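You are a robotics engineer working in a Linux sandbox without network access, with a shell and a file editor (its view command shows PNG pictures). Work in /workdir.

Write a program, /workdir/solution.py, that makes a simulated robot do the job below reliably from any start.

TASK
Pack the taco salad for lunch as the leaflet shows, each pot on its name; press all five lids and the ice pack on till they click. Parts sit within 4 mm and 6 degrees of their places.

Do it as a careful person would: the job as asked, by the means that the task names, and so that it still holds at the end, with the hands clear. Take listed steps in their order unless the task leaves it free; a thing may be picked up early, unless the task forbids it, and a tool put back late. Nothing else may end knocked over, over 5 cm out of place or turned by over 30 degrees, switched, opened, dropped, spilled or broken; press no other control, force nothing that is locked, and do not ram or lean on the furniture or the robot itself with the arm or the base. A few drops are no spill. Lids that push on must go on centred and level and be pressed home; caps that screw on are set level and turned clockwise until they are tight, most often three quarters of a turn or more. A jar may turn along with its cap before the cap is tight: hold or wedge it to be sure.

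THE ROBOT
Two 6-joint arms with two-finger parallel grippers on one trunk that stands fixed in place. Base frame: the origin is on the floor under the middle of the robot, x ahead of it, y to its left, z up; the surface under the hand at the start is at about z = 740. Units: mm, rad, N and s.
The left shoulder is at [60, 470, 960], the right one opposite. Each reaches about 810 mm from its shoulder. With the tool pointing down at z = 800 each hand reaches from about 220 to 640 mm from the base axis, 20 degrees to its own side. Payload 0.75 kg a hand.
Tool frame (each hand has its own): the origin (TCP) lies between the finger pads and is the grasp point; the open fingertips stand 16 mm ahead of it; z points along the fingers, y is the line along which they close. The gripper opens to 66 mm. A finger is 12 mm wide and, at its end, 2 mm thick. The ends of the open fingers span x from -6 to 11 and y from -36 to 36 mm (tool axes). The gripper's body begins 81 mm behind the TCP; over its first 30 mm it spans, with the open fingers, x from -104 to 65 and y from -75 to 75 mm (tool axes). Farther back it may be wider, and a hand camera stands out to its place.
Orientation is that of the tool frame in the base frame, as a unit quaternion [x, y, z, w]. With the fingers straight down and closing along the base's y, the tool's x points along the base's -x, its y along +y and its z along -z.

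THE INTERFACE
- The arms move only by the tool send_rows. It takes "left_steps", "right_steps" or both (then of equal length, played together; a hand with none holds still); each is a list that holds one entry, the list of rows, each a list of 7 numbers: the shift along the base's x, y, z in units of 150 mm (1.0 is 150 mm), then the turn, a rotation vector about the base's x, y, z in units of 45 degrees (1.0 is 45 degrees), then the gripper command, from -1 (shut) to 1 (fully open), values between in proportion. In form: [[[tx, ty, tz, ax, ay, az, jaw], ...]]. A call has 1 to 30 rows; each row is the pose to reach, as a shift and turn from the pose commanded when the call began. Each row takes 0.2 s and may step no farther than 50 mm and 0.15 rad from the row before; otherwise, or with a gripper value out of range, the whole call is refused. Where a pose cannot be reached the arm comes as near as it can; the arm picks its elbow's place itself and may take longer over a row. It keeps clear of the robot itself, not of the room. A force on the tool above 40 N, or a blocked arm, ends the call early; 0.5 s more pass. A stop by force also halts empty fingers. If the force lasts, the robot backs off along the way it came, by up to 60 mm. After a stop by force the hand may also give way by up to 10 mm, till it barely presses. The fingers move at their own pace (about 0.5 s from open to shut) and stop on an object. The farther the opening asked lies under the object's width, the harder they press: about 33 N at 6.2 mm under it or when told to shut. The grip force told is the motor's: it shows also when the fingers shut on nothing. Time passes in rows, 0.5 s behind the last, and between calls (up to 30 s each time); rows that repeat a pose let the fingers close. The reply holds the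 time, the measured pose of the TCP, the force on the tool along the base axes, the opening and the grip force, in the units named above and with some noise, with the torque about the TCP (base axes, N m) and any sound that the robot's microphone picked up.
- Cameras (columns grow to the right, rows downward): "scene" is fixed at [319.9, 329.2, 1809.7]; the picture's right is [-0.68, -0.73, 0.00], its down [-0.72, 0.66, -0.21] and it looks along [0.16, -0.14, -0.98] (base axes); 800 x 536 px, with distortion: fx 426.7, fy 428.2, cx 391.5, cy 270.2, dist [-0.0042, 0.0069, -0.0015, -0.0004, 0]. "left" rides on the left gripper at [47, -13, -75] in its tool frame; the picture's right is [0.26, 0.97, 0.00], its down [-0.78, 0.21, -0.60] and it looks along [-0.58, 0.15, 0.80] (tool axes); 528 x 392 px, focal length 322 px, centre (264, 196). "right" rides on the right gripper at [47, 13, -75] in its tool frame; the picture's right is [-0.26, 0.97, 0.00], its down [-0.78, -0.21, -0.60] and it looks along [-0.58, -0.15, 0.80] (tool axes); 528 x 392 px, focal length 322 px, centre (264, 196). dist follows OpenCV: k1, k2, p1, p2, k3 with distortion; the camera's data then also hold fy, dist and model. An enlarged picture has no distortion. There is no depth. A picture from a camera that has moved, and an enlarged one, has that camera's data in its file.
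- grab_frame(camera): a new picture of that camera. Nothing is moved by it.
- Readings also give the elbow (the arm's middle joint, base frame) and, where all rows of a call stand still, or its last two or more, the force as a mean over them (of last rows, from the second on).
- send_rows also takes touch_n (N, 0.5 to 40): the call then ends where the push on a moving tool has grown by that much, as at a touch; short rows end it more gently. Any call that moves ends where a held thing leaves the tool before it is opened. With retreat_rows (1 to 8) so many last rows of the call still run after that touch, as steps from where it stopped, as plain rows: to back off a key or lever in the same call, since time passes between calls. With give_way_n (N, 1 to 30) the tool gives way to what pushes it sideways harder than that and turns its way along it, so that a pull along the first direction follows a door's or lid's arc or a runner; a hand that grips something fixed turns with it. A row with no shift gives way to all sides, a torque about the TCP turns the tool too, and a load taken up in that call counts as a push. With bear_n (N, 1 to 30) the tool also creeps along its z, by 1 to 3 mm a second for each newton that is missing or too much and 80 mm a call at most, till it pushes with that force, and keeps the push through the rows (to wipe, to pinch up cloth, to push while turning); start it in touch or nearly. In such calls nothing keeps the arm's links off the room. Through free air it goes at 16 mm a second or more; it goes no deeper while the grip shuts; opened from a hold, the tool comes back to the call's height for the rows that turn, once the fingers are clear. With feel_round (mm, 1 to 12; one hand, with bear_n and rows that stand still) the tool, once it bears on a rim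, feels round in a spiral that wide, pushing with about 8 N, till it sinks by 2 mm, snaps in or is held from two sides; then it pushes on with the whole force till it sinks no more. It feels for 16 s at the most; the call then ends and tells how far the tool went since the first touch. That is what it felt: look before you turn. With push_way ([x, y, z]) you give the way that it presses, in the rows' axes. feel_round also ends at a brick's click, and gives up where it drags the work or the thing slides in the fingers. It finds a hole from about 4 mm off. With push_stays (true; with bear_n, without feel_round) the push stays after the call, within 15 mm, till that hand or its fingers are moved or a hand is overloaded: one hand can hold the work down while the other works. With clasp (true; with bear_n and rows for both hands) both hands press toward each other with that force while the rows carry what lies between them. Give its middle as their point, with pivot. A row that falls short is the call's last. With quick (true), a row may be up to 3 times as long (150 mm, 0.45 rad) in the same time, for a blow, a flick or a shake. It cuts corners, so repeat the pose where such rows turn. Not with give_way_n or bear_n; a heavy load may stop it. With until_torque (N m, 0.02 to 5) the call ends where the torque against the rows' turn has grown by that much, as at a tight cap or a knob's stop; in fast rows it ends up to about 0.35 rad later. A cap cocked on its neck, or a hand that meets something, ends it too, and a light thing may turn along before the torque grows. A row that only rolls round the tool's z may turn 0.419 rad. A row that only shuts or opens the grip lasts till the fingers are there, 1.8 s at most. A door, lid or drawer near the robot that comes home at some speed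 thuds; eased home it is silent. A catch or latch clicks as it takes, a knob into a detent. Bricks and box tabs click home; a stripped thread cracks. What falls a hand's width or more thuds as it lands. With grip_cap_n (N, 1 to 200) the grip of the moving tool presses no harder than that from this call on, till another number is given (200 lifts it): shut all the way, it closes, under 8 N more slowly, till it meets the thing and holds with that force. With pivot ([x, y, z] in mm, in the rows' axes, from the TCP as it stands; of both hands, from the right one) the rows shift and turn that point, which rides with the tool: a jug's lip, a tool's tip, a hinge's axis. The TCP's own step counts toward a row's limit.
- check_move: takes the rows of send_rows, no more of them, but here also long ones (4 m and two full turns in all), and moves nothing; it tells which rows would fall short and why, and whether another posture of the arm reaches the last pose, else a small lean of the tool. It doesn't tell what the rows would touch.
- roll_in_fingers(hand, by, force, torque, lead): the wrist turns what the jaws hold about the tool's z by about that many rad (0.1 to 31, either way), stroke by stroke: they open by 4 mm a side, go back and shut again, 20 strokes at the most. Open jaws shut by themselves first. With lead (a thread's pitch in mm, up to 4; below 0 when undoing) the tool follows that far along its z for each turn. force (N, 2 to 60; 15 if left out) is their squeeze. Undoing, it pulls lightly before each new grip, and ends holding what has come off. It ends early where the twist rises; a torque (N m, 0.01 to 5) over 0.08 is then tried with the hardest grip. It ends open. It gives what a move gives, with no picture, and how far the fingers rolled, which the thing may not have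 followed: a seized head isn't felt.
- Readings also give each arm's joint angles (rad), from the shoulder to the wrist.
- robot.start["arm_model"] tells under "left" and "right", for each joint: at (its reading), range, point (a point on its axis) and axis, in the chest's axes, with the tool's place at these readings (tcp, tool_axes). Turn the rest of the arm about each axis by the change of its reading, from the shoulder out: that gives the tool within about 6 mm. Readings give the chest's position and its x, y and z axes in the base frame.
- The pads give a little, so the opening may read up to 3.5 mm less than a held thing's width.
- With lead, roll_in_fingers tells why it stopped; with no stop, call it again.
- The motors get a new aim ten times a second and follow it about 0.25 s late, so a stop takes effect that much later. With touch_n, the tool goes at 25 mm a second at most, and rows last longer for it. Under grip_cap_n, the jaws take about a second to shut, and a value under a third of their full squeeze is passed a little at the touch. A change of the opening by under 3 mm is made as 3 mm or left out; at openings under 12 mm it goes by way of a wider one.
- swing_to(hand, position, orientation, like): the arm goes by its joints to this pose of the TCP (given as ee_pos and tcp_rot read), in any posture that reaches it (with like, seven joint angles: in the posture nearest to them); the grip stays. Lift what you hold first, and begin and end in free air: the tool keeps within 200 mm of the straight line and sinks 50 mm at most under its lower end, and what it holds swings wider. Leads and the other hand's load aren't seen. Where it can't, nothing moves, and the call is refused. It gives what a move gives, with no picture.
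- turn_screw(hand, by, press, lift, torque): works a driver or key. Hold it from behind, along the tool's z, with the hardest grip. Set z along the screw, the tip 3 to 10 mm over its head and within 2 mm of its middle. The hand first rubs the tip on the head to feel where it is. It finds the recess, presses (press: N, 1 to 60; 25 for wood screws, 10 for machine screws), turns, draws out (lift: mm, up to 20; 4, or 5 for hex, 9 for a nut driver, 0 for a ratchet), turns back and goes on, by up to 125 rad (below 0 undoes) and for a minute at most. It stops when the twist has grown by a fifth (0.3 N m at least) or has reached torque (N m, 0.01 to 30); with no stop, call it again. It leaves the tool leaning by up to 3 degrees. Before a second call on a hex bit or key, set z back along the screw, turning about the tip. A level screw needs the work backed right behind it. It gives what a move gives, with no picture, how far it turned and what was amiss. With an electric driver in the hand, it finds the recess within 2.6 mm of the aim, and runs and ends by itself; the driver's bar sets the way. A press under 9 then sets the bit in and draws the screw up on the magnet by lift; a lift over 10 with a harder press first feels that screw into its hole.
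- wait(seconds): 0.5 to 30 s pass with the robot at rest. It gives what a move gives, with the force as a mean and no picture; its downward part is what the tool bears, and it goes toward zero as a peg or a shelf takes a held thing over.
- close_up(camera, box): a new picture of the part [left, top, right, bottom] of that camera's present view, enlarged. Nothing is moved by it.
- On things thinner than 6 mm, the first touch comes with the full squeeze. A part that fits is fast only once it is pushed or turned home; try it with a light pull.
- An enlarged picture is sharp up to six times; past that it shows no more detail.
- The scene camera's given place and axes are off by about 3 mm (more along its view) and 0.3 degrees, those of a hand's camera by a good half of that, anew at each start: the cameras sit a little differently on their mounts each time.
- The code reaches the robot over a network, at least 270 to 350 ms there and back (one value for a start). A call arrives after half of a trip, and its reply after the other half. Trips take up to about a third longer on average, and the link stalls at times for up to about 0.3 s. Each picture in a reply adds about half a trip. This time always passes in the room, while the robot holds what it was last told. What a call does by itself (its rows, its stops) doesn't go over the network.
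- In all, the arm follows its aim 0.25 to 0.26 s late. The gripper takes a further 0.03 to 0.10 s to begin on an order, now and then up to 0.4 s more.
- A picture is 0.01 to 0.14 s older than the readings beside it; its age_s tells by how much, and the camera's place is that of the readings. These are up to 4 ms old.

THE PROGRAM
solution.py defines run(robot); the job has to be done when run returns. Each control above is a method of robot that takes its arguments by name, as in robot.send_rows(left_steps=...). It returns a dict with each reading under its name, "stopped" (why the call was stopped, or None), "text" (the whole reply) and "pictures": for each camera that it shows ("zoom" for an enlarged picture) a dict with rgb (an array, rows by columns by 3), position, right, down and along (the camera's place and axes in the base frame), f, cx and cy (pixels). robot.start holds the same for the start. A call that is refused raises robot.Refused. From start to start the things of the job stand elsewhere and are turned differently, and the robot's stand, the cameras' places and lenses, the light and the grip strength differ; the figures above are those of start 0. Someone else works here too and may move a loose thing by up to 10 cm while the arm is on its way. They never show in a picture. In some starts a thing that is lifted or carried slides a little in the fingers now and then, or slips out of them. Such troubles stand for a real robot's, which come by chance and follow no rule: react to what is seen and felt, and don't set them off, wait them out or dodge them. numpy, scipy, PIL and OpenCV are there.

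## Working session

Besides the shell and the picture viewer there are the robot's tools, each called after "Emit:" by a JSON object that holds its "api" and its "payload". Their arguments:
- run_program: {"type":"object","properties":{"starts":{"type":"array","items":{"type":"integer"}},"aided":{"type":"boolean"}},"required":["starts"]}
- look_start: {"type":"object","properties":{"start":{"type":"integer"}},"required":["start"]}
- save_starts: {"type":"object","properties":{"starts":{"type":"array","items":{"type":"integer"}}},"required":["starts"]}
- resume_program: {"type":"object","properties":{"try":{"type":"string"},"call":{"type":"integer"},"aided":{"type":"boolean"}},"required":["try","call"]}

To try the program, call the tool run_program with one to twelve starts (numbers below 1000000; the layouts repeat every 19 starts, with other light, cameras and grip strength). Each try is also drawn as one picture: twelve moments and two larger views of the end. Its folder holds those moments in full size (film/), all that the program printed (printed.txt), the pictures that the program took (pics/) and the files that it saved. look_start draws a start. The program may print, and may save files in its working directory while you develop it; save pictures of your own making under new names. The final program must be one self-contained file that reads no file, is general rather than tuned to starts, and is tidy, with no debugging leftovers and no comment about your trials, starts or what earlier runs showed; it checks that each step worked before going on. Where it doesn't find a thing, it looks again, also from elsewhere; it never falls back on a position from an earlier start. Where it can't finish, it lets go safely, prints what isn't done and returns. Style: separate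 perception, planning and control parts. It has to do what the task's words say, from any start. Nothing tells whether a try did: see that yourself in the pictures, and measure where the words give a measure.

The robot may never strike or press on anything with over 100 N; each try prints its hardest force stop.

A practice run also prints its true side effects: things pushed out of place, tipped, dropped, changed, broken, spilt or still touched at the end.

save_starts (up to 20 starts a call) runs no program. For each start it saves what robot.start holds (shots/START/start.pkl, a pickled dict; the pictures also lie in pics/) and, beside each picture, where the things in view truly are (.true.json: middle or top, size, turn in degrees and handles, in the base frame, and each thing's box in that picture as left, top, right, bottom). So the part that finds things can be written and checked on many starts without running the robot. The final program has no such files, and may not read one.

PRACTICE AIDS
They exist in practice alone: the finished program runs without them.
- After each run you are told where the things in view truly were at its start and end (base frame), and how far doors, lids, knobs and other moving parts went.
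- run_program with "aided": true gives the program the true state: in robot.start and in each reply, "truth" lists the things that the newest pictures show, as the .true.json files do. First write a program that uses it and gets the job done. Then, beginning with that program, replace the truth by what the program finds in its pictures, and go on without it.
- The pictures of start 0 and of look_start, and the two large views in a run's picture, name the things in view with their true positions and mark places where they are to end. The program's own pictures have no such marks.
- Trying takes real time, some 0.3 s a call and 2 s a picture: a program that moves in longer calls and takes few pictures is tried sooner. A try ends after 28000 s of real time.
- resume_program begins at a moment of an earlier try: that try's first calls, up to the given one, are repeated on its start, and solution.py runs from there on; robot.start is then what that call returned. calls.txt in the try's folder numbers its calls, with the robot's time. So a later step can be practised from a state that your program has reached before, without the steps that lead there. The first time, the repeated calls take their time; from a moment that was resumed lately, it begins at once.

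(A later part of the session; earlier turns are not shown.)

```bash
cd /workdir && cat src/30_fitting.py src/35_estimation.py src/40_finding.py
```

```text
# =====================================================================================================
# Perception: pictures, and fitting a part's edges to them
# =====================================================================================================

CHANNELS = {
    'light': lambda r, g, b: (r + g + b) / 3,
    'red': lambda r, g, b: r,
    'blue': lambda r, g, b: b,
    'cool': lambda r, g, b: b - 0.8 * r,
    'clear': lambda r, g, b: b - 0.6 * r,
    'orange': lambda r, g, b: 400 * (r - g) / (r + g + 20),
    'teal': lambda r, g, b: g - r,
    'plastic': lambda r, g, b: np.dstack([b - 0.8 * r, -0.5 * r]),      # an edge may show in either layer
}


class Picture:
    """An undistorted picture with its camera's pose, and the hulls that are known to block its view."""

    def __init__(self, shot, pose=None):
        self.rgb = np.asarray(shot['rgb'])
        if pose is None:
            pose = pose_of(shot['position'], orthonormal(np.transpose([shot['right'], shot['down'], shot['along']])))
        self.pose = self.told = pose
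        self.carrier = self.mount = None
        self.rough = False          # whether it is good for finding things alone, not for refining their poses
        self.focal = shot['f']
        self.centre = np.array([shot['cx'], shot['cy']]) - 0.5
        self.blocked = np.zeros(self.rgb.shape[:2], np.uint8)
        self._channels = {}

    def fix_to(self, carrier):
        """Note the frame on which the camera rides, so that the picture can follow corrections to it."""
        self.carrier, self.mount = carrier, inverse(carrier.pose) @ self.pose
        return self

    def channel(self, name):
        if name not in self._channels:
            smooth = cv2.GaussianBlur(self.rgb.astype(np.float32), (0, 0), 0.7)
            self._channels[name] = CHANNELS[name](*cv2.split(smooth))
        return self._channels[name]

    def project(self, points):
        local = (points - self.pose[:3, 3]) @ self.pose[:3, :3]
        return self.focal * local[..., :2] / np.maximum(local[..., 2:], 2.0) + self.centre

    def mask_of(self, hulls, margin):
        """The blocked pixels, with those of these hulls (arrays of points) and a margin in mm round them."""
        mask = self.blocked.copy()
        for hull in hulls:
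            depth = (hull - self.pose[:3, 3]) @ self.pose[:3, 2]
            if depth.max() > 10:
                polygon = cv2.convexHull(np.clip(self.project(hull), -2e4, 2e4).astype(np.int32))
                cv2.fillConvexPoly(mask, polygon, 1)
                cv2.polylines(mask, [polygon], True, 1, int(2 * margin * self.focal / depth.max()) + 3)
        return mask

    def shows(self, pixels, mask):
        height, width = mask.shape
        inside = np.all((pixels > 2) & (pixels < [width - 3, height - 3]), axis=-1)
        columns, rows = np.moveaxis(np.where(inside[..., None], pixels, 0).astype(int), -1, 0)
        return inside & (mask[rows, columns] == 0)

    def sees(self, points, mask):
        return self.shows(self.project(points), mask) & ((points - self.pose[:3, 3]) @ self.pose[:3, 2] > 20)


def sample(image, pixels):
    pixels = pixels.astype(np.float32)
    return cv2.remap(image, pixels[..., 0], pixels[..., 1], cv2.INTER_LINEAR, borderMode=cv2.BORDER_REPLICATE)


@dataclass
class Fit:
    """A pose found in a picture, how firmly the edges hold it and which way they still pull it, and how
    many of the edge points sought were found."""
    pose: np.ndarray
    information: np.ndarray = field(default_factory=lambda: np.zeros((6, 6)))
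    pull: np.ndarray = field(default_factory=lambda: np.zeros(6))
    found: int = 0
    sought: int = 0

    @property
    def support(self):
        return self.found / max(self.sought, 1)

    @property
    def merit(self):
        return self.found - (self.sought - self.found) / 2

    def evidence(self, expected):
        return self.pull + self.information @ step_between(expected, self.pose)

    def surprise(self, expected, spread):
        """The squared number of standard deviations between this and a pose expected with that covariance."""
        weighted = np.linalg.solve(np.eye(6) + self.information @ spread, self.evidence(expected))
        left = step_between(expected, self.pose) - spread @ weighted
        return weighted @ spread @ weighted + left @ self.information @ left


def edge_responses(picture, shape, pose, mask, offsets):
    """For each visible edge point: the edge's strength at these pixel offsets across it, and how a pose
    step moves it across."""
    eye = carry(inverse(pose), picture.pose[:3, 3])
    responses, slopes = [np.zeros((0, len(offsets)))], [np.zeros((0, 6))]
    for edges in shape.edges(eye):
        points = carry(pose, edges.points)
        seen = picture.sees(points, mask)
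        if not seen.any():
            continue
        points = points[seen]
        pixels = picture.project(points)
        gain = np.stack([picture.project(points + 0.1 * axis) - pixels for axis in (X, Y, Z)], -1) * 10
        along = unit(np.einsum('nij,nj->ni', gain, edges.along[seen] @ pose[:3, :3].T))
        across = along[:, ::-1] * [1, -1]
        outward = np.einsum('ni,nij,nj->n', across, gain, edges.outward[seen] @ pose[:3, :3].T)
        across *= np.where(outward < 0, -1, 1)[:, None]
        slope = np.einsum('ni,nij->nj', across, gain)
        line = pixels[:, None] + offsets[:, None] * across[:, None]
        image = picture.channel(edges.channel)

        def level(shift):
            shifted = line + np.reshape(shift, (-1, 1, 1)) * across[:, None]
            return sum(sample(image, shifted + k * along[:, None]) for k in (-2, -1, 0, 1, 2)) / 5

        if edges.width:
            gap = edges.width * np.linalg.norm(slope, axis=1) / 2 + 1.5
            sides = level(gap), level(-gap)
            response = level(0.0) - 0.7 * np.maximum(*sides) - 0.3 * np.minimum(*sides)
        else:
            response = level(1.0) - level(-1.0)
        response = np.atleast_3d(response * edges.sign if edges.sign else np.abs(response)).max(-1)
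        responses.append(np.where(picture.shows(line, mask), response / edges.contrast, 0))
        slopes.append(np.c_[slope, np.cross(points - pose[:3, 3], slope)])
    return np.vstack(responses), np.vstack(slopes)


def search_step(response, slopes, offsets, start, spread):
    """The pose step that puts most edge points on edges, by a narrowing random search."""
    random = np.random.default_rng(0)
    merit = np.clip(response, 0, None)
    merit = merit / (merit + 1)
    stiffness = np.linalg.inv(spread)
    rows = np.arange(len(merit))
    steps = np.vstack([np.zeros(6), start + random.normal(size=(1500, 6)) @ np.linalg.cholesky(spread).T])
    for slack in (5, 3, 2, 1, 0):
        wide = maximum_filter1d(merit, 2 * slack + 1) + maximum_filter1d(merit, slack | 1)
        wide[:, [0, -1]] = 0
        columns = np.clip(np.rint(steps @ slopes.T - offsets[0]), 0, len(offsets) - 1).astype(int)
        score = wide[rows, columns].mean(1) - 0.004 * np.sum((steps - start) @ stiffness * (steps - start), 1)
        best = steps[np.argsort(-score)[:25]]
        near = np.linalg.inv(slopes.T @ slopes / len(slopes) / (0.4 * slack + 0.2) ** 2 + 4 * stiffness)
        steps = np.vstack([best, np.repeat(best, 30, 0) + random.normal(size=(750, 6)) @ np.linalg.cholesky(near).T])
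    return best[0]


def fit_pose(picture, shape, guess, spread, hulls=(), margin=1.5):
    """Fit the shape's edges to the picture, starting from a guess with this covariance."""
    mask = picture.mask_of(hulls, margin)
    pose = guess
    for reach in (36, 12):
        offsets = np.arange(-reach, reach + 1.0)
        response, slopes = edge_responses(picture, shape, pose, mask, offsets)
        if len(slopes) < 8:
            return Fit(guess)
        pose = nudged(pose, search_step(response, slopes, offsets, step_between(pose, guess), spread))
    stiffness = np.linalg.inv(spread)
    offsets = np.arange(-3.5, 3.6, 0.5)
    for tolerance in (1.5, 1.0, 0.7):
        response, slopes = edge_responses(picture, shape, pose, mask, offsets)
        if len(slopes) < 8:
            return Fit(guess)
        peaks = 1 + np.argmax((response * np.exp(-(offsets / (3 * tolerance)) ** 2))[:, 1:-1], 1)
        before, peak, after = (response[np.arange(len(peaks)), peaks + k] for k in (-1, 0, 1))
        shifts = offsets[peaks] + 0.5 * np.clip((before - after) / np.minimum(2 * (before + after) - 4 * peak, -1e-6), -1, 1)
        strength = np.where(peak > 0.5, np.minimum(peak, 1.5) / 1.5, 0)
        home, step = step_between(pose, guess), np.zeros(6)
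        for _ in range(6):
            misses = shifts - slopes @ step
            weights = strength / (1 + (misses / tolerance) ** 2) ** 2
            information = slopes.T @ (slopes * weights[:, None])
            step = np.linalg.solve(information + stiffness, slopes.T @ (weights * shifts) + stiffness @ home)
        pose = nudged(pose, step)
    return Fit(pose, information, slopes.T @ (weights * shifts) - information @ step,
               int(np.sum((np.abs(misses) < 1.2) & (peak > 0.7))), len(misses))


# =====================================================================================================
# Perception: what is known of the poses, and how well
# =====================================================================================================

class Frame:
    """An estimated pose, kept in the frame of the base that it rides on. Its error is a step in its own axes."""

    def __init__(self, local=None):
        self.local, self.base = local, None

    @property
    def pose(self):
        return self.local if self.base is None else self.base.pose @ self.local

    @property
    def root(self):
        return self if self.base is None else self.base.root

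    def rides_on(self, other):
        return self is other or (self.base is not None and self.base.rides_on(other))

    def effect(self, point):
        return lever(self.pose, point)

    def correct(self, step):
        self.local = self.local @ pose_of(step[:3], turn(step[3:]))


class Part(Frame):
    def __init__(self, name, shape):
        super().__init__()
        self.name, self.shape = name, shape
        self.checked = False        # whether it has been seen to sit well on its base

    def distance(self, points):
        return self.shape.distance(carry(inverse(self.pose), points))

    def lies_over(self, shape, pose):
        """Whether the part's middle is within the outline of that shape at that pose."""
        return outline_distance(carry(inverse(pose), self.pose[:3, 3]), shape.half, shape.corner) < 0


class Hand(Frame):
    """Where a hand truly is, from its readings and a model of their error.

    The parameters: a shift in the base frame, a shift in the tool frame, offsets of the six joints, further
    offsets of the joints that only turn the hand, and a small pose step that holds near this posture alone.
    """
    SPREAD = np.diag(np.square(np.r_[4, 4, 4, 2, 2, 2, np.full(6, 0.6 * DEG), np.array([0.3, 0.5, 0.5, 4, 4, 5]) * DEG,
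                                     np.full(3, 0.6), np.full(3, 0.15 * DEG)]))

    def __init__(self, chain):
        super().__init__()
        self.chain = chain
        self.values = np.zeros(len(self.SPREAD))
        self.joints = self.reading = None
        self.seen_at = np.zeros(6)

    def error(self, joints, values=None):
        """The pose step from the read pose of the hand to the true one."""
        values = self.values if values is None else values
        read = self.chain.forward(joints)
        position = self.chain.forward(joints + values[6:12])[:3, 3] + values[:3] + read[:3, :3] @ values[3:6]
        rotation = self.chain.forward(joints + values[6:12] + values[12:18])[:3, :3]
        return step_between(read, pose_of(position, rotation)) + values[18:]

    def take(self, joints, reading):
        self.joints, self.reading = joints, reading
        self.local = nudged(reading, self.error(joints))

    def effect(self, point):
        error = self.error(self.joints)
        slopes = np.transpose([(self.error(self.joints, self.values + 1e-4 * axis) - error) / 1e-4
                               for axis in np.eye(len(self.values))])
        return lever(pose_of(self.pose[:3, 3]), point) @ slopes

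    def correct(self, step):
        self.values = self.values + step
        self.take(self.joints, self.reading)

    def fade(self):
        """Forget of the local pose step as much as the arm has moved since the last call; return the shares kept."""
        kept = np.ones(len(self.values))
        kept[18:] = np.exp(-np.linalg.norm(self.joints - self.seen_at) / 0.8)
        self.seen_at = self.joints
        self.correct(self.values * (kept - 1))
        return kept


class Filter:
    """One Kalman filter for the errors of all frames, so that each picture corrects both hand and part."""

    def __init__(self):
        self.slots, self.spread = {}, np.zeros((0, 0))

    def loosen(self, frame, spread, kept=1.0):
        """Add to a frame's covariance, after scaling down its old error."""
        if frame not in self.slots:
            self.slots[frame] = slice(len(self.spread), len(self.spread) + len(spread))
            self.spread = np.pad(self.spread, (0, len(spread)))
        slot = self.slots[frame]
        self.spread[slot] *= np.reshape(kept, (-1, 1))
        self.spread[:, slot] *= kept
        self.spread[slot, slot] += spread

    def slopes(self, frame, point):
        """How the errors move something that rides on this frame at this point."""
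        slopes = np.zeros((6, len(self.spread)))
        while frame is not None:
            slopes[:, self.slots[frame]] = frame.effect(point)
            frame = frame.base
        return slopes

    def update(self, slopes, information, evidence, noise):
        """Take in a measurement, given in information form and with this further noise."""
        reach = self.spread @ slopes.T
        gain = reach @ np.linalg.inv(np.eye(6) + information @ (slopes @ reach + noise))
        self.spread = self.spread - gain @ information @ reach.T
        self.spread = (self.spread + self.spread.T) / 2
        for frame, slot in self.slots.items():
            if frame.local is not None:
                frame.correct(gain[slot] @ evidence)


# =====================================================================================================
# Perception: searching the table
# =====================================================================================================

WORK_AREA = np.array([[200.0, -520], [860, 620]])
LOOKING_DOWN = np.array([[0, -1.0, 0], [-1, 0, 0], [0, 0, -1]])
SCAN_SCALE, SEARCH_SCALE = 0.8, 2.4         # mm a pixel
COLOUR_TOLERANCE = np.array([0.25, 0.15, 0.17])


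def table_grid(z, scale):
    x, y = np.meshgrid(*(np.arange(high, low, -scale) for low, high in WORK_AREA.T), indexing='ij')
    return np.dstack([x, y, np.full_like(x, z)])


def view_from_above(pictures):
    """Pictures from one place, joined and turned as if the camera had looked straight down.
    Each is laid over those before it, with their exposure."""
    eye, points = pictures[0].pose[:3, 3], table_grid(TABLE, SCAN_SCALE)
    rgb, blocked = np.zeros(points.shape, np.uint8), np.ones(points.shape[:2], np.uint8)
    for picture in pictures:
        shown = picture.sees(points, picture.blocked) & pictures[0].sees(points, pictures[0].blocked)
        colours, overlap = sample(picture.rgb, picture.project(points)), shown & (blocked == 0)
        gain = (rgb[overlap].mean(0) + 1) / (colours[overlap].mean(0) + 1) if overlap.any() else 1
        rgb[shown], blocked[shown] = np.minimum(colours[shown] * gain, 255), 0
    cy, cx = (WORK_AREA[1] - eye[:2]) / SCAN_SCALE + 0.5
    view = Picture(dict(rgb=rgb, f=(eye[2] - TABLE) / SCAN_SCALE, cx=cx, cy=cy), pose_of(eye, LOOKING_DOWN))
    view.blocked, view.rough = blocked, True
    return view


def scan_table(robot, camera, whole):
    """A sharp view from above of all that this picture shows of the table, made of enlarged pictures."""
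    size = np.array(whole.rgb.shape[1::-1])
    grid = table_grid(TABLE, 50)
    grid = grid[whole.sees(grid, whole.blocked)]
    pixels = whole.project(grid)
    zoom = np.median((grid - whole.pose[:3, 3]) @ whole.pose[:3, 2]) / whole.focal / SCAN_SCALE
    tile = size / np.clip(zoom, 1, 5)
    low, span = pixels.min(0), np.maximum(np.ptp(pixels, axis=0) - tile, 0)
    counts = np.ceil(span / (0.94 * tile)).astype(int) + 1
    pictures = [whole]
    for corner in itertools.product(*map(np.linspace, low, low + span, counts)):
        corner = np.minimum(corner, size - tile)
        if np.any(np.all((pixels >= corner) & (pixels <= corner + tile), 1)):
            box = [int(value) for value in np.r_[corner, corner + tile]]
            pictures.append(Picture(robot.close_up(camera=camera, box=box)['pictures']['zoom']))
            pictures[-1].pose = whole.pose @ inverse(whole.told) @ pictures[-1].told
    return view_from_above(pictures)


def colour_likeness(view, colour):
    """How near each pixel is to this colour, which is given against that of the wooden table."""
    red, green, blue = cv2.split(np.log(cv2.GaussianBlur(view.rgb, (0, 0), 2) + np.float32(12)))
    colours = np.dstack([(red + green + blue) / 3, red - green, green - blue])
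    wood = (view.blocked == 0) & np.all((colours > [4.1, 0.05, 0.15]) & (colours < [5.5, 0.45, 0.75]), -1)
    table = np.median(colours[wood][::20], 0) if wood.any() else np.array([4.85, 0.2, 0.4])
    tolerance = COLOUR_TOLERANCE + 0.15 * np.abs(colour)
    return 1 / (1 + np.sum(((colours - table - colour) / tolerance) ** 2, -1, dtype=np.float32) / 4) ** 2


def cross_grain(view):
    """How much each pixel looks like wood whose grain runs across that of the table."""
    wood = (cv2.erode(colour_likeness(view, (-0.1, 0, 0)), np.ones((5, 5))) > 0.2) & (view.blocked == 0)
    slopes = np.dstack(np.gradient(cv2.GaussianBlur(np.log(view.channel('light') + 12), (0, 0), 2))) / 0.008
    gentle = slopes[wood & (np.linalg.norm(slopes, axis=-1) < 2)]
    along = np.linalg.eigh(gentle.T @ gentle)[1][:, 0]
    return np.minimum(np.abs(slopes @ along), 1) * wood


def likely_poses(view, shape, floor, hulls):
    """The few poses on this floor at which the view looks most like the part, leaving out these hulls.
    A part without a colour of its own is sought by its grain."""
    half, corner, height = shape.face
    points = table_grid(floor + height, SEARCH_SCALE)
    likeness, depth, gap = (cross_grain(view), 80, 16) if shape.colour is None else (colour_likeness(view, shape.colour), 22, 4)
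    hidden = 0.6 if isinstance(shape, Board) else 0.0       # a board may well go on under other things
    likeness = np.where(view.sees(points, view.mask_of(hulls, 0)), sample(cv2.blur(likeness, (3, 3)), view.project(points)), hidden)
    reach = int((np.hypot(*half) + 3 * gap) / SEARCH_SCALE)
    patch = np.moveaxis(np.mgrid[reach:-reach - 1:-1, reach:-reach - 1:-1], 0, -1) * SEARCH_SCALE
    yaws = [0.0] if len(shape.turns) > 2 else np.arange(0, np.pi, 5 * DEG)
    scores = []
    for yaw in yaws:
        outside = outline_distance(patch @ turn(Z * yaw)[:2, :2], half, corner)
        inner, outer = (outside < -1) & (outside > -depth), (outside > gap) & (outside < 2.75 * gap)
        scores.append(cv2.filter2D(likeness, -1, inner / inner.sum() - outer / outer.sum(), borderType=cv2.BORDER_CONSTANT))
    best, poses = np.max(scores, 0), []
    for _ in range(4):
        row, column = np.unravel_index(np.argmax(best), best.shape)
        if best[row, column] > 0.1:
            yaw = yaws[np.argmax([score[row, column] for score in scores])]
            poses.append((best[row, column], flat_pose([*points[row, column, :2], floor], yaw)))
        best[np.linalg.norm(points - points[row, column], axis=-1) < 1.2 * half[0]] = 0
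    return poses


def front_edge(view):
    """The x of the table's near edge, or None if the view does not show it."""
    points = table_grid(TABLE, 4)
    points = points[:, np.abs(points[0, :, 1]) < 250]
    seen = view.sees(points, view.blocked)
    wood = seen & (sample(colour_likeness(view, (0, 0, 0)), view.project(points)) > 0.3)
    rows = np.flatnonzero(wood.sum(1) > 0.55 * seen.sum(1))
    shown = len(rows) and rows[-1] + 3 < len(points) and seen[rows[-1] + 3].mean() > 0.5
    return points[rows[-1], 0, 0] if shown else None


def printed(word, width):
    """The word in bold letters, as ink on a label of 160 x 52 pixels."""
    ink = cv2.putText(np.zeros((80, 360), np.uint8), word, (10, 60), cv2.FONT_HERSHEY_SIMPLEX, 2, 255, 8)
    left, top, length, height = cv2.boundingRect(ink)
    scale = width / length
    warp = np.array([[scale, 0, 80 - scale * (left + length / 2)], [0, scale, 26 - scale * (top + height / 2)]])
    return cv2.GaussianBlur(cv2.warpAffine(ink.astype(np.float32), warp, (160, 52)), (0, 0), 2)


def label_scores(picture, holder):
    """How well each of the holder's labels (rows) reads as each filling's name (columns)."""
    pose = holder.pose
    x, y = np.meshgrid(np.arange(-20, 20, 0.25), np.arange(6.5, -6.5, -0.25))
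    scores = np.zeros((4, 4))
    for row, well in enumerate(Holder.wells):
        points = np.dstack([x + well[0], y + well[1] + Holder.label_shift, np.full_like(x, Holder.label_z)])
        shown = holder.shape.shows_in_well(points, well, carry(inverse(pose), picture.pose[:3, 3]))
        shown &= picture.sees(carry(pose, points), picture.blocked)
        if shown.mean() > 0.5:
            light = sample(picture.channel('light'), picture.project(carry(pose, points)))[shown]
            for column, word in enumerate(FILLINGS):
                inks = [np.roll(printed(word, width), shift, 1)[shown] for width in range(136, 157, 4) for shift in (-3, 0, 3)]
                scores[row, column] = max(unit(ink - ink.mean()) @ unit(light.mean() - light) for ink in inks)
    return scores


def read_names(scores):
    """The name on each of the holder's labels, from their scores in several pictures."""
    means = np.sum(scores, 0) / np.maximum(np.count_nonzero(scores, 0), 1)
    order = max(itertools.permutations(range(4)), key=lambda order: means[range(4), order].sum())
    if np.sort(means[range(4), order])[1] < 0.45:
        raise Trouble('the labels on the holder cannot be read')
    return [list(FILLINGS)[index] for index in order]
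```

```bash
cd /workdir && cat src/45_sight.py src/50_control.py
```

```text
# =====================================================================================================
# Perception: the things of the job, and what pictures tell about them
# =====================================================================================================

SEARCH_MARGIN = spread_of(1, 1, 0.3, 0.3)
LEAST_SUPPORT = 0.55
MOST_SURPRISE = 25.0
IN_FINGERS = np.diag(np.square([0.8, 0.3, 0.8, 0.5 * DEG, 1 * DEG, 0.5 * DEG]))       # in the tool's axes
SLID_IN_FINGERS = np.diag(np.square([5, 0.5, 5, 2 * DEG, 9 * DEG, 2 * DEG]))


def doubt_about(shape, sideways, height, tilt):
    return spread_of(sideways, height, tilt, min(sideways / shape.half[0] / DEG, 20))


def fit_noise(picture, shape, fit):
    """The part of a fit's error that more edge points would not lessen. It is largest along the line of sight."""
    sight = fit.pose[:3, 3] - picture.pose[:3, 3]
    distance = np.linalg.norm(sight)
    blur = (0.1 + 0.3 * distance / picture.focal) * (1 + 180 * (1 - fit.support) ** 2 / np.sqrt(fit.found))
    noise = spread_of(blur, blur, *[0.1 + blur / shape.half[0] / DEG / 2] * 2)
    noise[:3, :3] += np.outer(sight, sight) * (blur / 2 / min(shape.half)) ** 2
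    return noise


def find_mount(arm):
    """Where the camera sits on the hand, from the open fingers in its picture; None if they do not show."""
    picture = Picture(arm.grab_frame(), HAND_CAMERA[arm.side])
    fit = fit_pose(picture, Fingers(arm.opening), np.eye(4), spread_of(2, 2, 0.25, 0.25))
    return inverse(fit.pose) @ HAND_CAMERA[arm.side] if fit.support > 0.6 else None


@dataclass
class Sighting:
    """A fit made on the assumption that this frame has moved by a step with the covariance `doubt`."""
    fit: Fit
    surprise: float
    frame: Frame
    doubt: np.ndarray

    def beats(self, other, margin):
        if self.fit.support < 0.7 or self.fit.found < 15:
            return False
        gain = (self.fit.merit - other.fit.merit) / self.fit.sought
        return gain > margin or (gain > -0.08 and other.surprise > max(self.surprise, MOST_SURPRISE))


class World:
    def __init__(self, hands):
        self.tub, self.holder = Part('tub', Tub()), Part('holder', Holder())
        self.pots = {name: Part(f'{name.lower()} pot', Pot(*colours)) for name, colours in FILLINGS.items()}
        self.lids = [Part('pot lid', PotLid()) for _ in self.pots]
        self.fork, self.tub_lid, self.ice = Part('fork', Fork()), Part('tub lid', TubLid()), Part('ice pack', IcePack())
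        self.boards = [Part('grey board', Board((145.0, 85.0), (0.12, -0.26, -0.43))), Part('wooden board', Board((110.0, 80.0)))]
        self.everything = [self.tub_lid, self.holder, self.tub, *self.lids, self.ice, self.fork, *self.pots.values(), *self.boards]
        self.filter, self.scene = Filter(), Frame()
        for hand in hands:
            self.filter.loosen(hand, Hand.SPREAD)

    @property
    def parts(self):
        """All that lies at a known place and is not in a hand."""
        return [part for part in self.everything if part.local is not None and isinstance(part.root, Part)]

    def others(self, part):
        return [other for other in self.parts if not other.rides_on(part)]

    def covered(self, part):
        """Whether this is the tub, and its lid lies loose on it."""
        lid = self.tub_lid
        return part is self.tub and lid in self.parts and lid.base is None and lid.pose[2, 3] > TABLE + Tub.height / 2

    def put(self, part, pose, spread, base=None):
        """Start the part's estimate anew."""
        part.base, part.local = base, pose if base is None else inverse(base.pose) @ pose
        part.checked = False
        self.filter.loosen(part, in_own_axes(pose, spread), kept=0)

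    def lose(self, part):
        part.base, part.local, part.checked = None, None, False

    def put_in_hand(self, part, hand, grip):
        """The pads have squared and centred the part that was taken with this grip."""
        held = inverse(hand.pose) @ part.pose
        pinch = carry(held, grip[:3, 3])
        squared = pose_of(pinch * [1, 0, 1], turn(np.cross(held[:3, :3] @ grip[:3, 1], Y))) @ pose_of(-pinch) @ held
        to_part = lever(hand.pose, carry(hand.pose, squared[:3, 3]))
        self.put(part, hand.pose @ squared, to_part @ IN_FINGERS @ to_part.T, hand)

    def jostle(self, part):
        """Something touched the part, so that the large parts under it may have slid a little."""
        while part is not None:
            if part.shape.large:
                self.filter.loosen(part, doubt_about(part.shape, 1, 0, 0))
            part = part.base

    # ---- pictures

    def photograph(self, arm):
        """A picture from a hand camera, with the fingers masked."""
        picture = Picture(arm.grab_frame())
        kept = arm.hand.fade()
        self.filter.loosen(arm.hand, Hand.SPREAD * (1 - kept ** 2), kept)
        picture.pose = arm.pose @ arm.mount
        fingers = finger_hulls(arm.grip.handle.width if arm.holding else arm.opening)
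        picture.blocked = picture.mask_of([carry(arm.pose, hull) for hull in fingers], 0.7)
        return picture.fix_to(arm.hand)

    def scan_by_hand(self, arm):
        return scan_table(arm.robot, arm.side, self.photograph(arm)).fix_to(arm.hand)

    def scan_by_scene_camera(self, robot):
        picture = Picture(robot.grab_frame(camera='scene')['pictures']['scene'])
        if self.scene.local is None:
            self.scene.local = picture.told
            self.filter.loosen(self.scene, spread_of(4, 8, 0.35, 0.35))
        picture.pose = self.scene.pose
        return scan_table(robot, 'scene', picture).fix_to(self.scene)

    # ---- measuring

    def appearance(self, part):
        """The part's edges, with those of what sits well on the holder, less what other parts hide."""
        if isinstance(part.shape, Pot) and toppled(part.pose):
            return ToppledPot(part.shape.tint)
        if isinstance(part.root, Hand):
            return part.shape
        if self.ice.base is part:
            return FilledTubLid()
        members = [part] + [other for other in self.parts if part is self.holder and other.checked
                            and other is not part and other.rides_on(part)]
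        bystanders = [other for other in self.parts if other not in members + self.boards + [self.tub]
                      and apart(other.pose, part.pose) < other.shape.half[0] + part.shape.half[0] + 30]
        to_part = inverse(part.pose)
        return Group(*([(other.shape, to_part @ other.pose) for other in parts] for parts in (members, bystanders)))

    def held_hulls(self, part):
        loads = [other for other in self.everything if other is not part and isinstance(other.root, Hand)]
        return [hull for load in loads for hull in load.shape.hulls(load.pose)]

    def doubts(self, part):
        """The ways in which the part may be farther from its estimate than was thought: (frame, covariance)."""
        if isinstance(part.root, Hand):
            to_part = lever(inverse(part.local), np.zeros(3))
            return [(part, to_part @ SLID_IN_FINGERS @ to_part.T * scale) for scale in (0.1, 1)]
        doubts = [(part.root, doubt_about(part.root.shape, 7, 0, 0))]
        if not part.checked and (part.base is not None or not part.shape.large):
            doubts.append((part, doubt_about(part.shape, 5, 5, 3 if part.shape.large else 9)))
        return [(frame, in_own_axes(frame.pose, doubt)) for frame, doubt in doubts]

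    def slopes(self, picture, part, point):
        return self.filter.slopes(part, point) - self.filter.slopes(picture.carrier, point)

    def absorb(self, picture, part, fit):
        noise = fit_noise(picture, part.shape, fit)
        swing = 0.12 * angle_between(part.pose[:3, 2], fit.pose[:3, 2])
        noise += np.diag(np.repeat([swing * np.linalg.norm(fit.pose[:3, 3] - picture.pose[:3, 3]), swing], 3) ** 2)
        self.filter.update(self.slopes(picture, part, fit.pose[:3, 3]), fit.information, fit.evidence(part.pose), noise)
        picture.pose = picture.carrier.pose @ picture.mount

    def measure(self, picture, part):
        """Correct the estimates from the part's edges near where it is expected. Returns True if it is
        seen there, False if it is not, and None if too little of that place is in view to tell.
        It takes a good view and a clearly better fit to show that the part has moved."""
        shape, pose, hulls = self.appearance(part), part.pose, self.held_hulls(part)
        slopes = self.slopes(picture, part, pose[:3, 3])
        held, least = isinstance(part.root, Hand), LEAST_SUPPORT + 0.1 * picture.rough

        def attempt(frame, doubt):
            effect = frame.effect(pose[:3, 3])
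            spread = slopes @ self.filter.spread @ slopes.T + effect @ doubt @ effect.T
            fit = fit_pose(picture, shape, pose, 2 * spread + SEARCH_MARGIN, hulls)
            surprise = fit.surprise(pose, spread + fit_noise(picture, part.shape, fit)) if fit.support >= least else np.inf
            return Sighting(fit, surprise, frame, doubt)

        best = attempt(part, np.zeros((6, 6)))
        glimpse = best.fit.sought < (12 if held else 45)
        if glimpse and (best.fit.found < 15 or best.surprise > MOST_SURPRISE):
            return None
        for frame, doubt in self.doubts(part):
            if not glimpse and (best.fit.support < 0.93 + 0.04 * held or best.surprise > MOST_SURPRISE):
                other = attempt(frame, doubt)
                best = other if other.beats(best, 0.06 if held else 0.25) else best
        if best.surprise == np.inf:
            return False
        if best.doubt.any() or not picture.rough:
            self.filter.loosen(best.frame, best.doubt)
            self.absorb(picture, part, best.fit)
        return True

    # ---- finding

    def landmark(self, part):
        """What shows best where this loose part is: itself, or the topmost large part on it."""
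        return next((other for other in (self.tub_lid, self.holder) if other.rides_on(part)), part)

    def matches(self, view, shape, edges, floor, hulls, plausible):
        """The fits of these edges where the view shows the shape's colour, as (merit, fit, pose on the floor)."""
        for score, place in likely_poses(view, shape, floor, hulls):
            slopes = self.filter.slopes(view.carrier, place[:3, 3])
            camera = slopes @ self.filter.spread @ slopes.T
            sight = (place - view.pose)[:3, 3] / (place - view.pose)[2, 3]
            guesses, spread = shape.guesses(place)
            spread = spread + block_diag(np.outer(sight, sight) * camera[2, 2], camera[3:, 3:])
            for guess in guesses if plausible(place) else []:
                fit = fit_pose(view, edges, guess, spread, hulls if isinstance(shape, Board) else ())
                if fit.found >= shape.least_points and score + fit.support > shape.least_match:
                    yield score + fit.support, fit, raised(settled(fit.pose), guess[2, 3] - fit.pose[2, 3])

    def find(self, view, part, found):
        """Seek a loose part all over the view, apart from those found already; return whether it is there."""
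        mark = self.landmark(part)
        floor = mark.pose[2, 3] if mark is not part else TABLE if part.shape.large else TABLE + 5
        hulls = [hull for other in found if other not in self.boards for hull in other.shape.hulls(other.pose)]
        loose = [other for other in found if other.base is None and not other.shape.large]

        def plausible(place):
            return part not in self.boards or sum(other.lies_over(part.shape, place) for other in loose) >= 2

        def as_before(pose):
            return mark.local is not None and pose[:3, 0] @ mark.pose[:3, 0] > 0

        options = list(self.matches(view, mark.shape, mark.shape if mark is part else self.appearance(mark), floor, hulls, plausible))
        if isinstance(part.shape, Pot) and part in self.filter.slots:
            options += self.matches(view, *[ToppledPot(part.shape.tint)] * 2, floor, hulls, plausible)
        if not options:
            return False
        _, fit, pose = max(options, key=lambda option: option[0] + 0.06 * as_before(option[2]))
        if mark is not part:
            pose = levelled(pose @ inverse(mark.pose) @ part.pose)
        self.put(part, pose, doubt_about(part.shape, 100, *((0.3, 0.05) if part.shape.large else (3, 1))))
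        self.absorb(view, mark, fit)
        return True

    def find_all(self, view, missing):
        """Look for these loose parts, first where they were and then everywhere; return those still missing."""
        missing = [part for part in missing if part.local is None or not self.measure(view, self.landmark(part))]
        for part in list(missing):
            hidden = self.covered(part) and self.tub_lid not in missing
            if hidden or self.find(view, part, [other for other in self.parts if other.root not in missing]):
                missing.remove(part)
        return missing


# =====================================================================================================
# Control: kinematics, and motion that allows for the joints' friction
# =====================================================================================================

JOINTS = [0, 1, 3, 4, 5, 6]         # the entries of the joint readings that move
FULL_OPENING = 66.0
JOINT_PLAY = np.array([2.3, 0, 5.5, 1.9, 1.6, 2.2]) / 1000          # how far a joint trails its command, rad
PLAY_BY_LEVER = np.array([0, 2.85, 0, 0, 0, 0]) / 1e5               # and more for each mm of the hand's lever on it
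SAG_BY_LEVER = np.array([0, 4.15, 2.7, 0, 0, 0]) / 1e5
JOINT_STIFFNESS = np.array([250, 350, 300, 80, 120, 40]) * 1000.0   # N mm / rad
ENCODER_STEP = 0.0015
JOINT_MARGIN = np.array([0.12, 0.035, 0.12, 0.12, 0.12, 0.2])
LEAST_BEND = 0.38                   # of the elbow
LEAST_WRIST_BEND = 0.12
STAND_FRONT, STAND_TOP = 180.0, 865.0       # of the robot's own stand, which the hand has to keep off
OPEN_HAND = hand_points(FULL_OPENING)


class Chain:
    """Forward and inverse kinematics of an arm, from the robot's own model of it."""

    def __init__(self, model, chest):
        self.home = np.array(model['at'])[JOINTS]
        self.limits = np.array(model['range'])[JOINTS]
        self.points = carry(chest, model['point'])[JOINTS]
        self.axes = unit(np.array(model['axis'])[JOINTS] @ chest[:3, :3].T)
        self.tool = chest @ pose_of(model['tcp'], orthonormal(np.transpose(model['tool_axes'])))
        self.shoulder = self.points[1]

    def links(self, joints):
        link = np.eye(4)
        for point, axis, angle in zip(self.points, self.axes, joints - self.home):
            rotation = turn(axis * angle)
            link = link @ pose_of(point - rotation @ point, rotation)
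            yield link

    def forward(self, joints):
        return list(self.links(joints))[-1] @ self.tool

    def jacobian(self, joints):
        links = list(self.links(joints))
        tip = (links[-1] @ self.tool)[:3, 3]
        axes = np.array([link[:3, :3] @ axis for link, axis in zip(links, self.axes)])
        points = np.array([carry(link, point) for link, point in zip(links, self.points)])
        return np.c_[np.cross(axes, tip - points), axes].T

    def solve(self, pose):
        """The elbow-up joint angles of a pose, or None if it is beyond the arm's length."""
        axes = self.axes
        upper, fore = self.points[2] - self.shoulder, self.points[4] - self.points[2]
        motion = pose @ inverse(self.tool)
        wrist = carry(motion, self.points[4]) - self.shoulder
        cosine = (wrist @ wrist - upper @ upper - fore @ fore) / (2 * np.linalg.norm(upper) * np.linalg.norm(fore))
        if abs(cosine) >= 1:
            return None
        change = np.zeros(6)
        change[0] = angle_about(axes[0], upper + fore, wrist)
        change[2] = np.arccos(cosine) - angle_between(upper, fore)
        waist, elbow = turn(axes[0] * change[0]), turn(axes[2] * change[2])
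        change[1] = angle_about(axes[1], upper + elbow @ fore, waist.T @ wrist)
        rest = (waist @ turn(axes[1] * change[1]) @ elbow).T @ motion[:3, :3]
        forearm, hand = axes[3] * np.sign(axes[3] @ fore), axes[5] * np.sign(axes[5] @ self.tool[:3, 2])
        change[4] = angle_between(forearm, rest @ hand) - angle_between(forearm, hand)
        pitch = turn(axes[4] * change[4])
        change[3] = angle_about(axes[3], pitch @ hand, rest @ hand)
        change[5] = turn_vector((turn(axes[3] * change[3]) @ pitch).T @ rest) @ axes[5]
        return wrapped(self.home + change)

    def lead(self, joints, directions):
        """How far the command has to be ahead of the joints for them to get there, moving in these directions."""
        levers = -self.jacobian(joints)[2]
        return (JOINT_PLAY + PLAY_BY_LEVER * np.abs(levers)) * directions - SAG_BY_LEVER * levers

    def comfortable(self, joints):
        """Whether these angles keep clear of the joints' ends and of the singular postures."""
        return bool(joints is not None and np.all(joints > self.limits[:, 0] + JOINT_MARGIN)
                    and np.all(joints < self.limits[:, 1] - JOINT_MARGIN)
                    and joints[2] > LEAST_BEND and joints[4] > LEAST_WRIST_BEND and abs(joints[3]) < 1.45)


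class Arm:
    """One arm. All poses given to it or asked of it are true poses of the hand, as far as they are known."""

    def __init__(self, robot, side):
        self.robot, self.side = robot, side
        start = robot.start
        self.chain = Chain(start['arm_model'][side], pose_of(start['chest position'], np.transpose(start['chest axes'])))
        self.hand = Hand(self.chain)
        self.trim, self.trim_gain = np.zeros(6), 0.7        # the pose step added to all commands, and how fast it is learnt
        self.mount = HAND_CAMERA[side]
        self.jaw = FULL_OPENING
        self.grip = self.load = None        # how the fingers are set on a part, and that part once it is lifted
        self.mishaps = []
        self.clicks = 0
        self.parked = False
        self.take(start)
        self.command = self.hand.reading

    def take(self, reply):
        def value(name):
            return reply[f'{self.side}_{name}']

        reading = pose_of(value('ee_pos'), Rotation.from_quat(value('tcp_rot')).as_matrix())
        solved = self.chain.solve(reading)
        read = np.array(value('joint angles'))[JOINTS]
        self.hand.take(solved if solved is not None and np.abs(solved - read).max() < 0.02 else read, reading)
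        self.opening = value('gripper_width')
        self.force = np.array(reply.get(f'{self.side}_mean force', value('force')))
        self.listen(reply)

    def listen(self, reply):
        self.clicks += any(sound in reply['text'] for sound in ('snap', 'click'))

    @property
    def pose(self):
        return self.hand.pose

    @property
    def joints(self):
        return self.hand.joints

    @property
    def holding(self):
        """Whether the fingers stand as wide as what they were set on."""
        return self.grip is not None and -4.5 < self.opening - self.grip.handle.width < 3

    @contextmanager
    def working_at(self, pose):
        """If the work fails, the pose is noted, so that another way is preferred next time."""
        try:
            yield
        except Trouble:
            self.mishaps.append(pose)
            raise

    def joints_for(self, pose, rounds=3):
        """The joint readings at which the hand truly has this pose, or None."""
        joints = self.chain.solve(pose)
        if joints is None:
            joints = self.chain.solve(pose_of(0.85 * pose[:3, 3] + 0.15 * self.chain.shoulder, pose[:3, :3]))
        for _ in range(rounds):
            if joints is not None:
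                joints = self.chain.solve(nudged(pose, -self.hand.error(joints)))
        return joints

    def strain(self, pose, rounds=1):
        """How awkward the pose is for this arm; infinite if it is out of reach."""
        joints = self.joints_for(pose, rounds)
        if not self.chain.comfortable(joints):
            return np.inf
        if pose[0, 3] < STAND_FRONT + 150:
            points = carry(self.chain.forward(joints), OPEN_HAND)
            if np.any((points[:, 0] < STAND_FRONT) & (points[:, 2] < STAND_TOP)):
                return np.inf
        beyond = np.array([(0.8 - joints[2]) / 0.25, (0.5 - joints[4]) / 0.2, (abs(joints[5]) - 2.2) / 0.25])
        return np.sum(np.maximum(beyond, 0) ** 2) + (joints[5] / 2.5) ** 2

    def within_reach(self, pose):
        """The pose, drawn toward the shoulder or pushed away from it as little as it takes to reach it,
        and turned about the vertical if that is not enough."""
        inward = unit((self.chain.shoulder - pose[:3, 3]) * [1, 1, 0])
        for swivel, shift in itertools.product((0, 0.3, -0.3, 0.7, -0.7), sorted(np.arange(-120, 160, 4), key=abs)):
            shifted = nudged(pose, np.r_[shift * inward, swivel * Z])
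            if self.strain(shifted, 3) < np.inf:
                return shifted
        raise Trouble(f'the {self.side} arm cannot take that pose')

    def underside(self, pose):
        """The height of the lowest point of the hand and its load at this pose."""
        load = self.load.shape.hulls(pose @ self.load.local) if self.load else []
        return np.vstack([carry(pose, hand_points(self.opening)), *load])[:, 2].min()

    def grab_frame(self):
        reply = self.robot.grab_frame(camera=self.side)
        self.listen(reply)
        return reply['pictures'][self.side]

    def command_for(self, joints, directions):
        return nudged(self.chain.forward(joints + self.chain.lead(joints, directions)), self.trim)

    def play(self, commands, **options):
        """Send these commanded poses as rows, splitting steps that are too long for one."""
        poses, last = [], self.command
        for pose in commands:
            step = step_between(last, pose)
            count = int(max(np.linalg.norm(step[:3]) / 48, np.linalg.norm(step[3:]) / 0.145)) + 1
            poses += [nudged(last, step * (k + 1) / count) for k in range(count)]
            last = pose
        jaw = float(np.clip(2 * self.jaw / FULL_OPENING - 1, -1, 1))
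        self.parked = False
        for batch in np.array_split(poses, len(poses) // 25 + 1):
            steps = [step_between(self.command, pose) / np.repeat([150, 45 * DEG], 3) for pose in batch]
            reply = self.robot.send_rows(**{f'{self.side}_steps': [[[*map(float, step), jaw] for step in steps]]}, **options)
            self.take(reply)
            self.command = batch[-1]
            if reply['stopped'] or 'out of reach' in reply['text']:
                self.command = self.hand.reading if 'the measured one' in reply['text'] else self.command_for(self.joints, 0)
                self.trim_gain = 0.7
                raise Trouble(f'the {self.side} arm stopped: {reply["stopped"] or "out of reach"}')

    def follow(self, path, free=True):
        """Move the joints along this path, leading each by its friction, and leave them at rest.
        A move through free air also corrects the trim."""
        anchor, commands, directions = self.joints, [], np.zeros(6)
        for joints in path:
            moving = np.abs(joints - anchor) > 0.5 * ENCODER_STEP
            directions = np.where(moving, np.sign(joints - anchor), directions)
            anchor = np.where(moving, joints, anchor)
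            commands.append(self.command_for(joints, directions))
        self.play(commands + [commands[-1]] * 2 + [self.command_for(path[-1], 0.3 * directions)] * 2)
        if free:
            self.trim += self.trim_gain * step_between(self.hand.reading, self.chain.forward(path[-1]))
            self.trim_gain = max(0.6 * self.trim_gain, 0.1)

    def path_to(self, poses):
        path = [self.joints_for(pose) for pose in poses]
        if any(joints is None or np.any(np.clip(joints, *self.chain.limits.T) != joints) or joints[2] < 0.25 for joints in path):
            raise Trouble(f'the {self.side} arm cannot reach that far')
        return path

    def line(self, goal, pace=15.0, free=True):
        """Move straight to the goal, by about `pace` mm a row."""
        start = self.pose
        step = step_between(start, goal)
        count = int(max(np.linalg.norm(step[:3]), 200 * np.linalg.norm(step[3:])) / pace) + 1
        self.follow(self.path_to([nudged(start, step * (k + 1) / count) for k in range(count)]), free)

    def travel(self, goal):
        """Swing round the shoulder to the goal, no lower than the straight way there."""
        start, first, last = self.pose, self.joints, self.path_to([goal])[0]
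        length = max(np.linalg.norm(goal[:3, 3] - start[:3, 3]) / 28, np.abs(last - first).max() / 0.1)
        path = []
        for share in (1 - np.cos(np.linspace(0, np.pi, int(1.3 * length) + 3)[1:-1])) / 2:
            joints = first + share * (last - first)
            height = (1 - share) * self.underside(start) + share * self.underside(goal)
            for _ in range(2):
                sag = height - self.underside(nudged(self.chain.forward(joints), self.hand.error(joints)))
                joints[1] += max(sag, 0) / self.chain.jacobian(joints)[2, 1]
            path.append(joints)
        self.follow(path + [last])

    def settle(self, goal, tolerance=0.8, point=FINGER_END, tries=4):
        """Go to the goal and correct till this point of the hand is within the tolerance (mm) sideways."""
        for _ in range(tries):
            miss = carry(goal, point) - carry(self.pose, point)
            turned = np.linalg.norm(step_between(self.pose, goal)[3:])
            if np.linalg.norm(miss * [1, 1, 0.5]) < tolerance and turned < tolerance * 0.8 * DEG:
                break
            self.line(goal, pace=10)

    def lower(self, goal, stride=5.0, way=Z):
        """Go down toward the goal in short moves till something stops the hand; return the height left.
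        A stall without a force on the hand may be mere friction, and is tried again."""
        left, stalls = self.pose[2, 3] - goal[2, 3], 0
        while left > 1 and stalls < 3:
            aim = left - left / np.ceil(left / stride)
            self.line(raised(goal, aim, way), pace=4, free=False)
            before, left = left, self.pose[2, 3] - goal[2, 3]
            if before - left < 0.4 * (before - aim):
                self.push(raised(goal, left, way), 6 + 2 * stalls)
                before, left = left, self.pose[2, 3] - goal[2, 3]
                if before - left < 0.8:
                    stalls += 3 if self.force[2] > 5 else 1
        return left

    def push(self, over, force):
        """Press straight down with this force, while the hand keeps its place over that pose."""
        joints = self.path_to([raised(over, self.pose[2, 3] - over[2, 3])])[0]
        jacobian = self.chain.jacobian(joints)
        sinking = np.linalg.solve(jacobian, np.r_[-Z, 0, 0, 0])
        torques = jacobian.T @ np.r_[-force * Z, np.cross(over[:3, :3] @ FINGER_END, -force * Z)]
        self.play([self.command_for(joints + torques / JOINT_STIFFNESS, np.clip(sinking / 0.0005, -1, 1))] * 4)

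    def set_jaw(self, opening, squeeze=200):
        if opening != self.jaw:
            self.jaw = opening
            self.play([self.command] * 4, grip_cap_n=squeeze)

    def park_pose(self):
        return pose_of(self.chain.shoulder + [215, 30 * np.sign(self.chain.shoulder[1]), 70], hand_rotation(0, 0))

    def park(self):
        """Swing out to the arm's own side, clear of the table. This also makes the command known again."""
        pose, like = self.park_pose(), np.zeros(7)
        like[JOINTS] = self.chain.solve(pose)
        self.take(self.robot.swing_to(hand=self.side, position=pose[:3, 3].tolist(), like=like.tolist(),
                                      orientation=Rotation.from_matrix(pose[:3, :3]).as_quat().tolist()))
        self.command, self.parked = pose, True
        self.trim, self.trim_gain = np.zeros(6), 0.3
```

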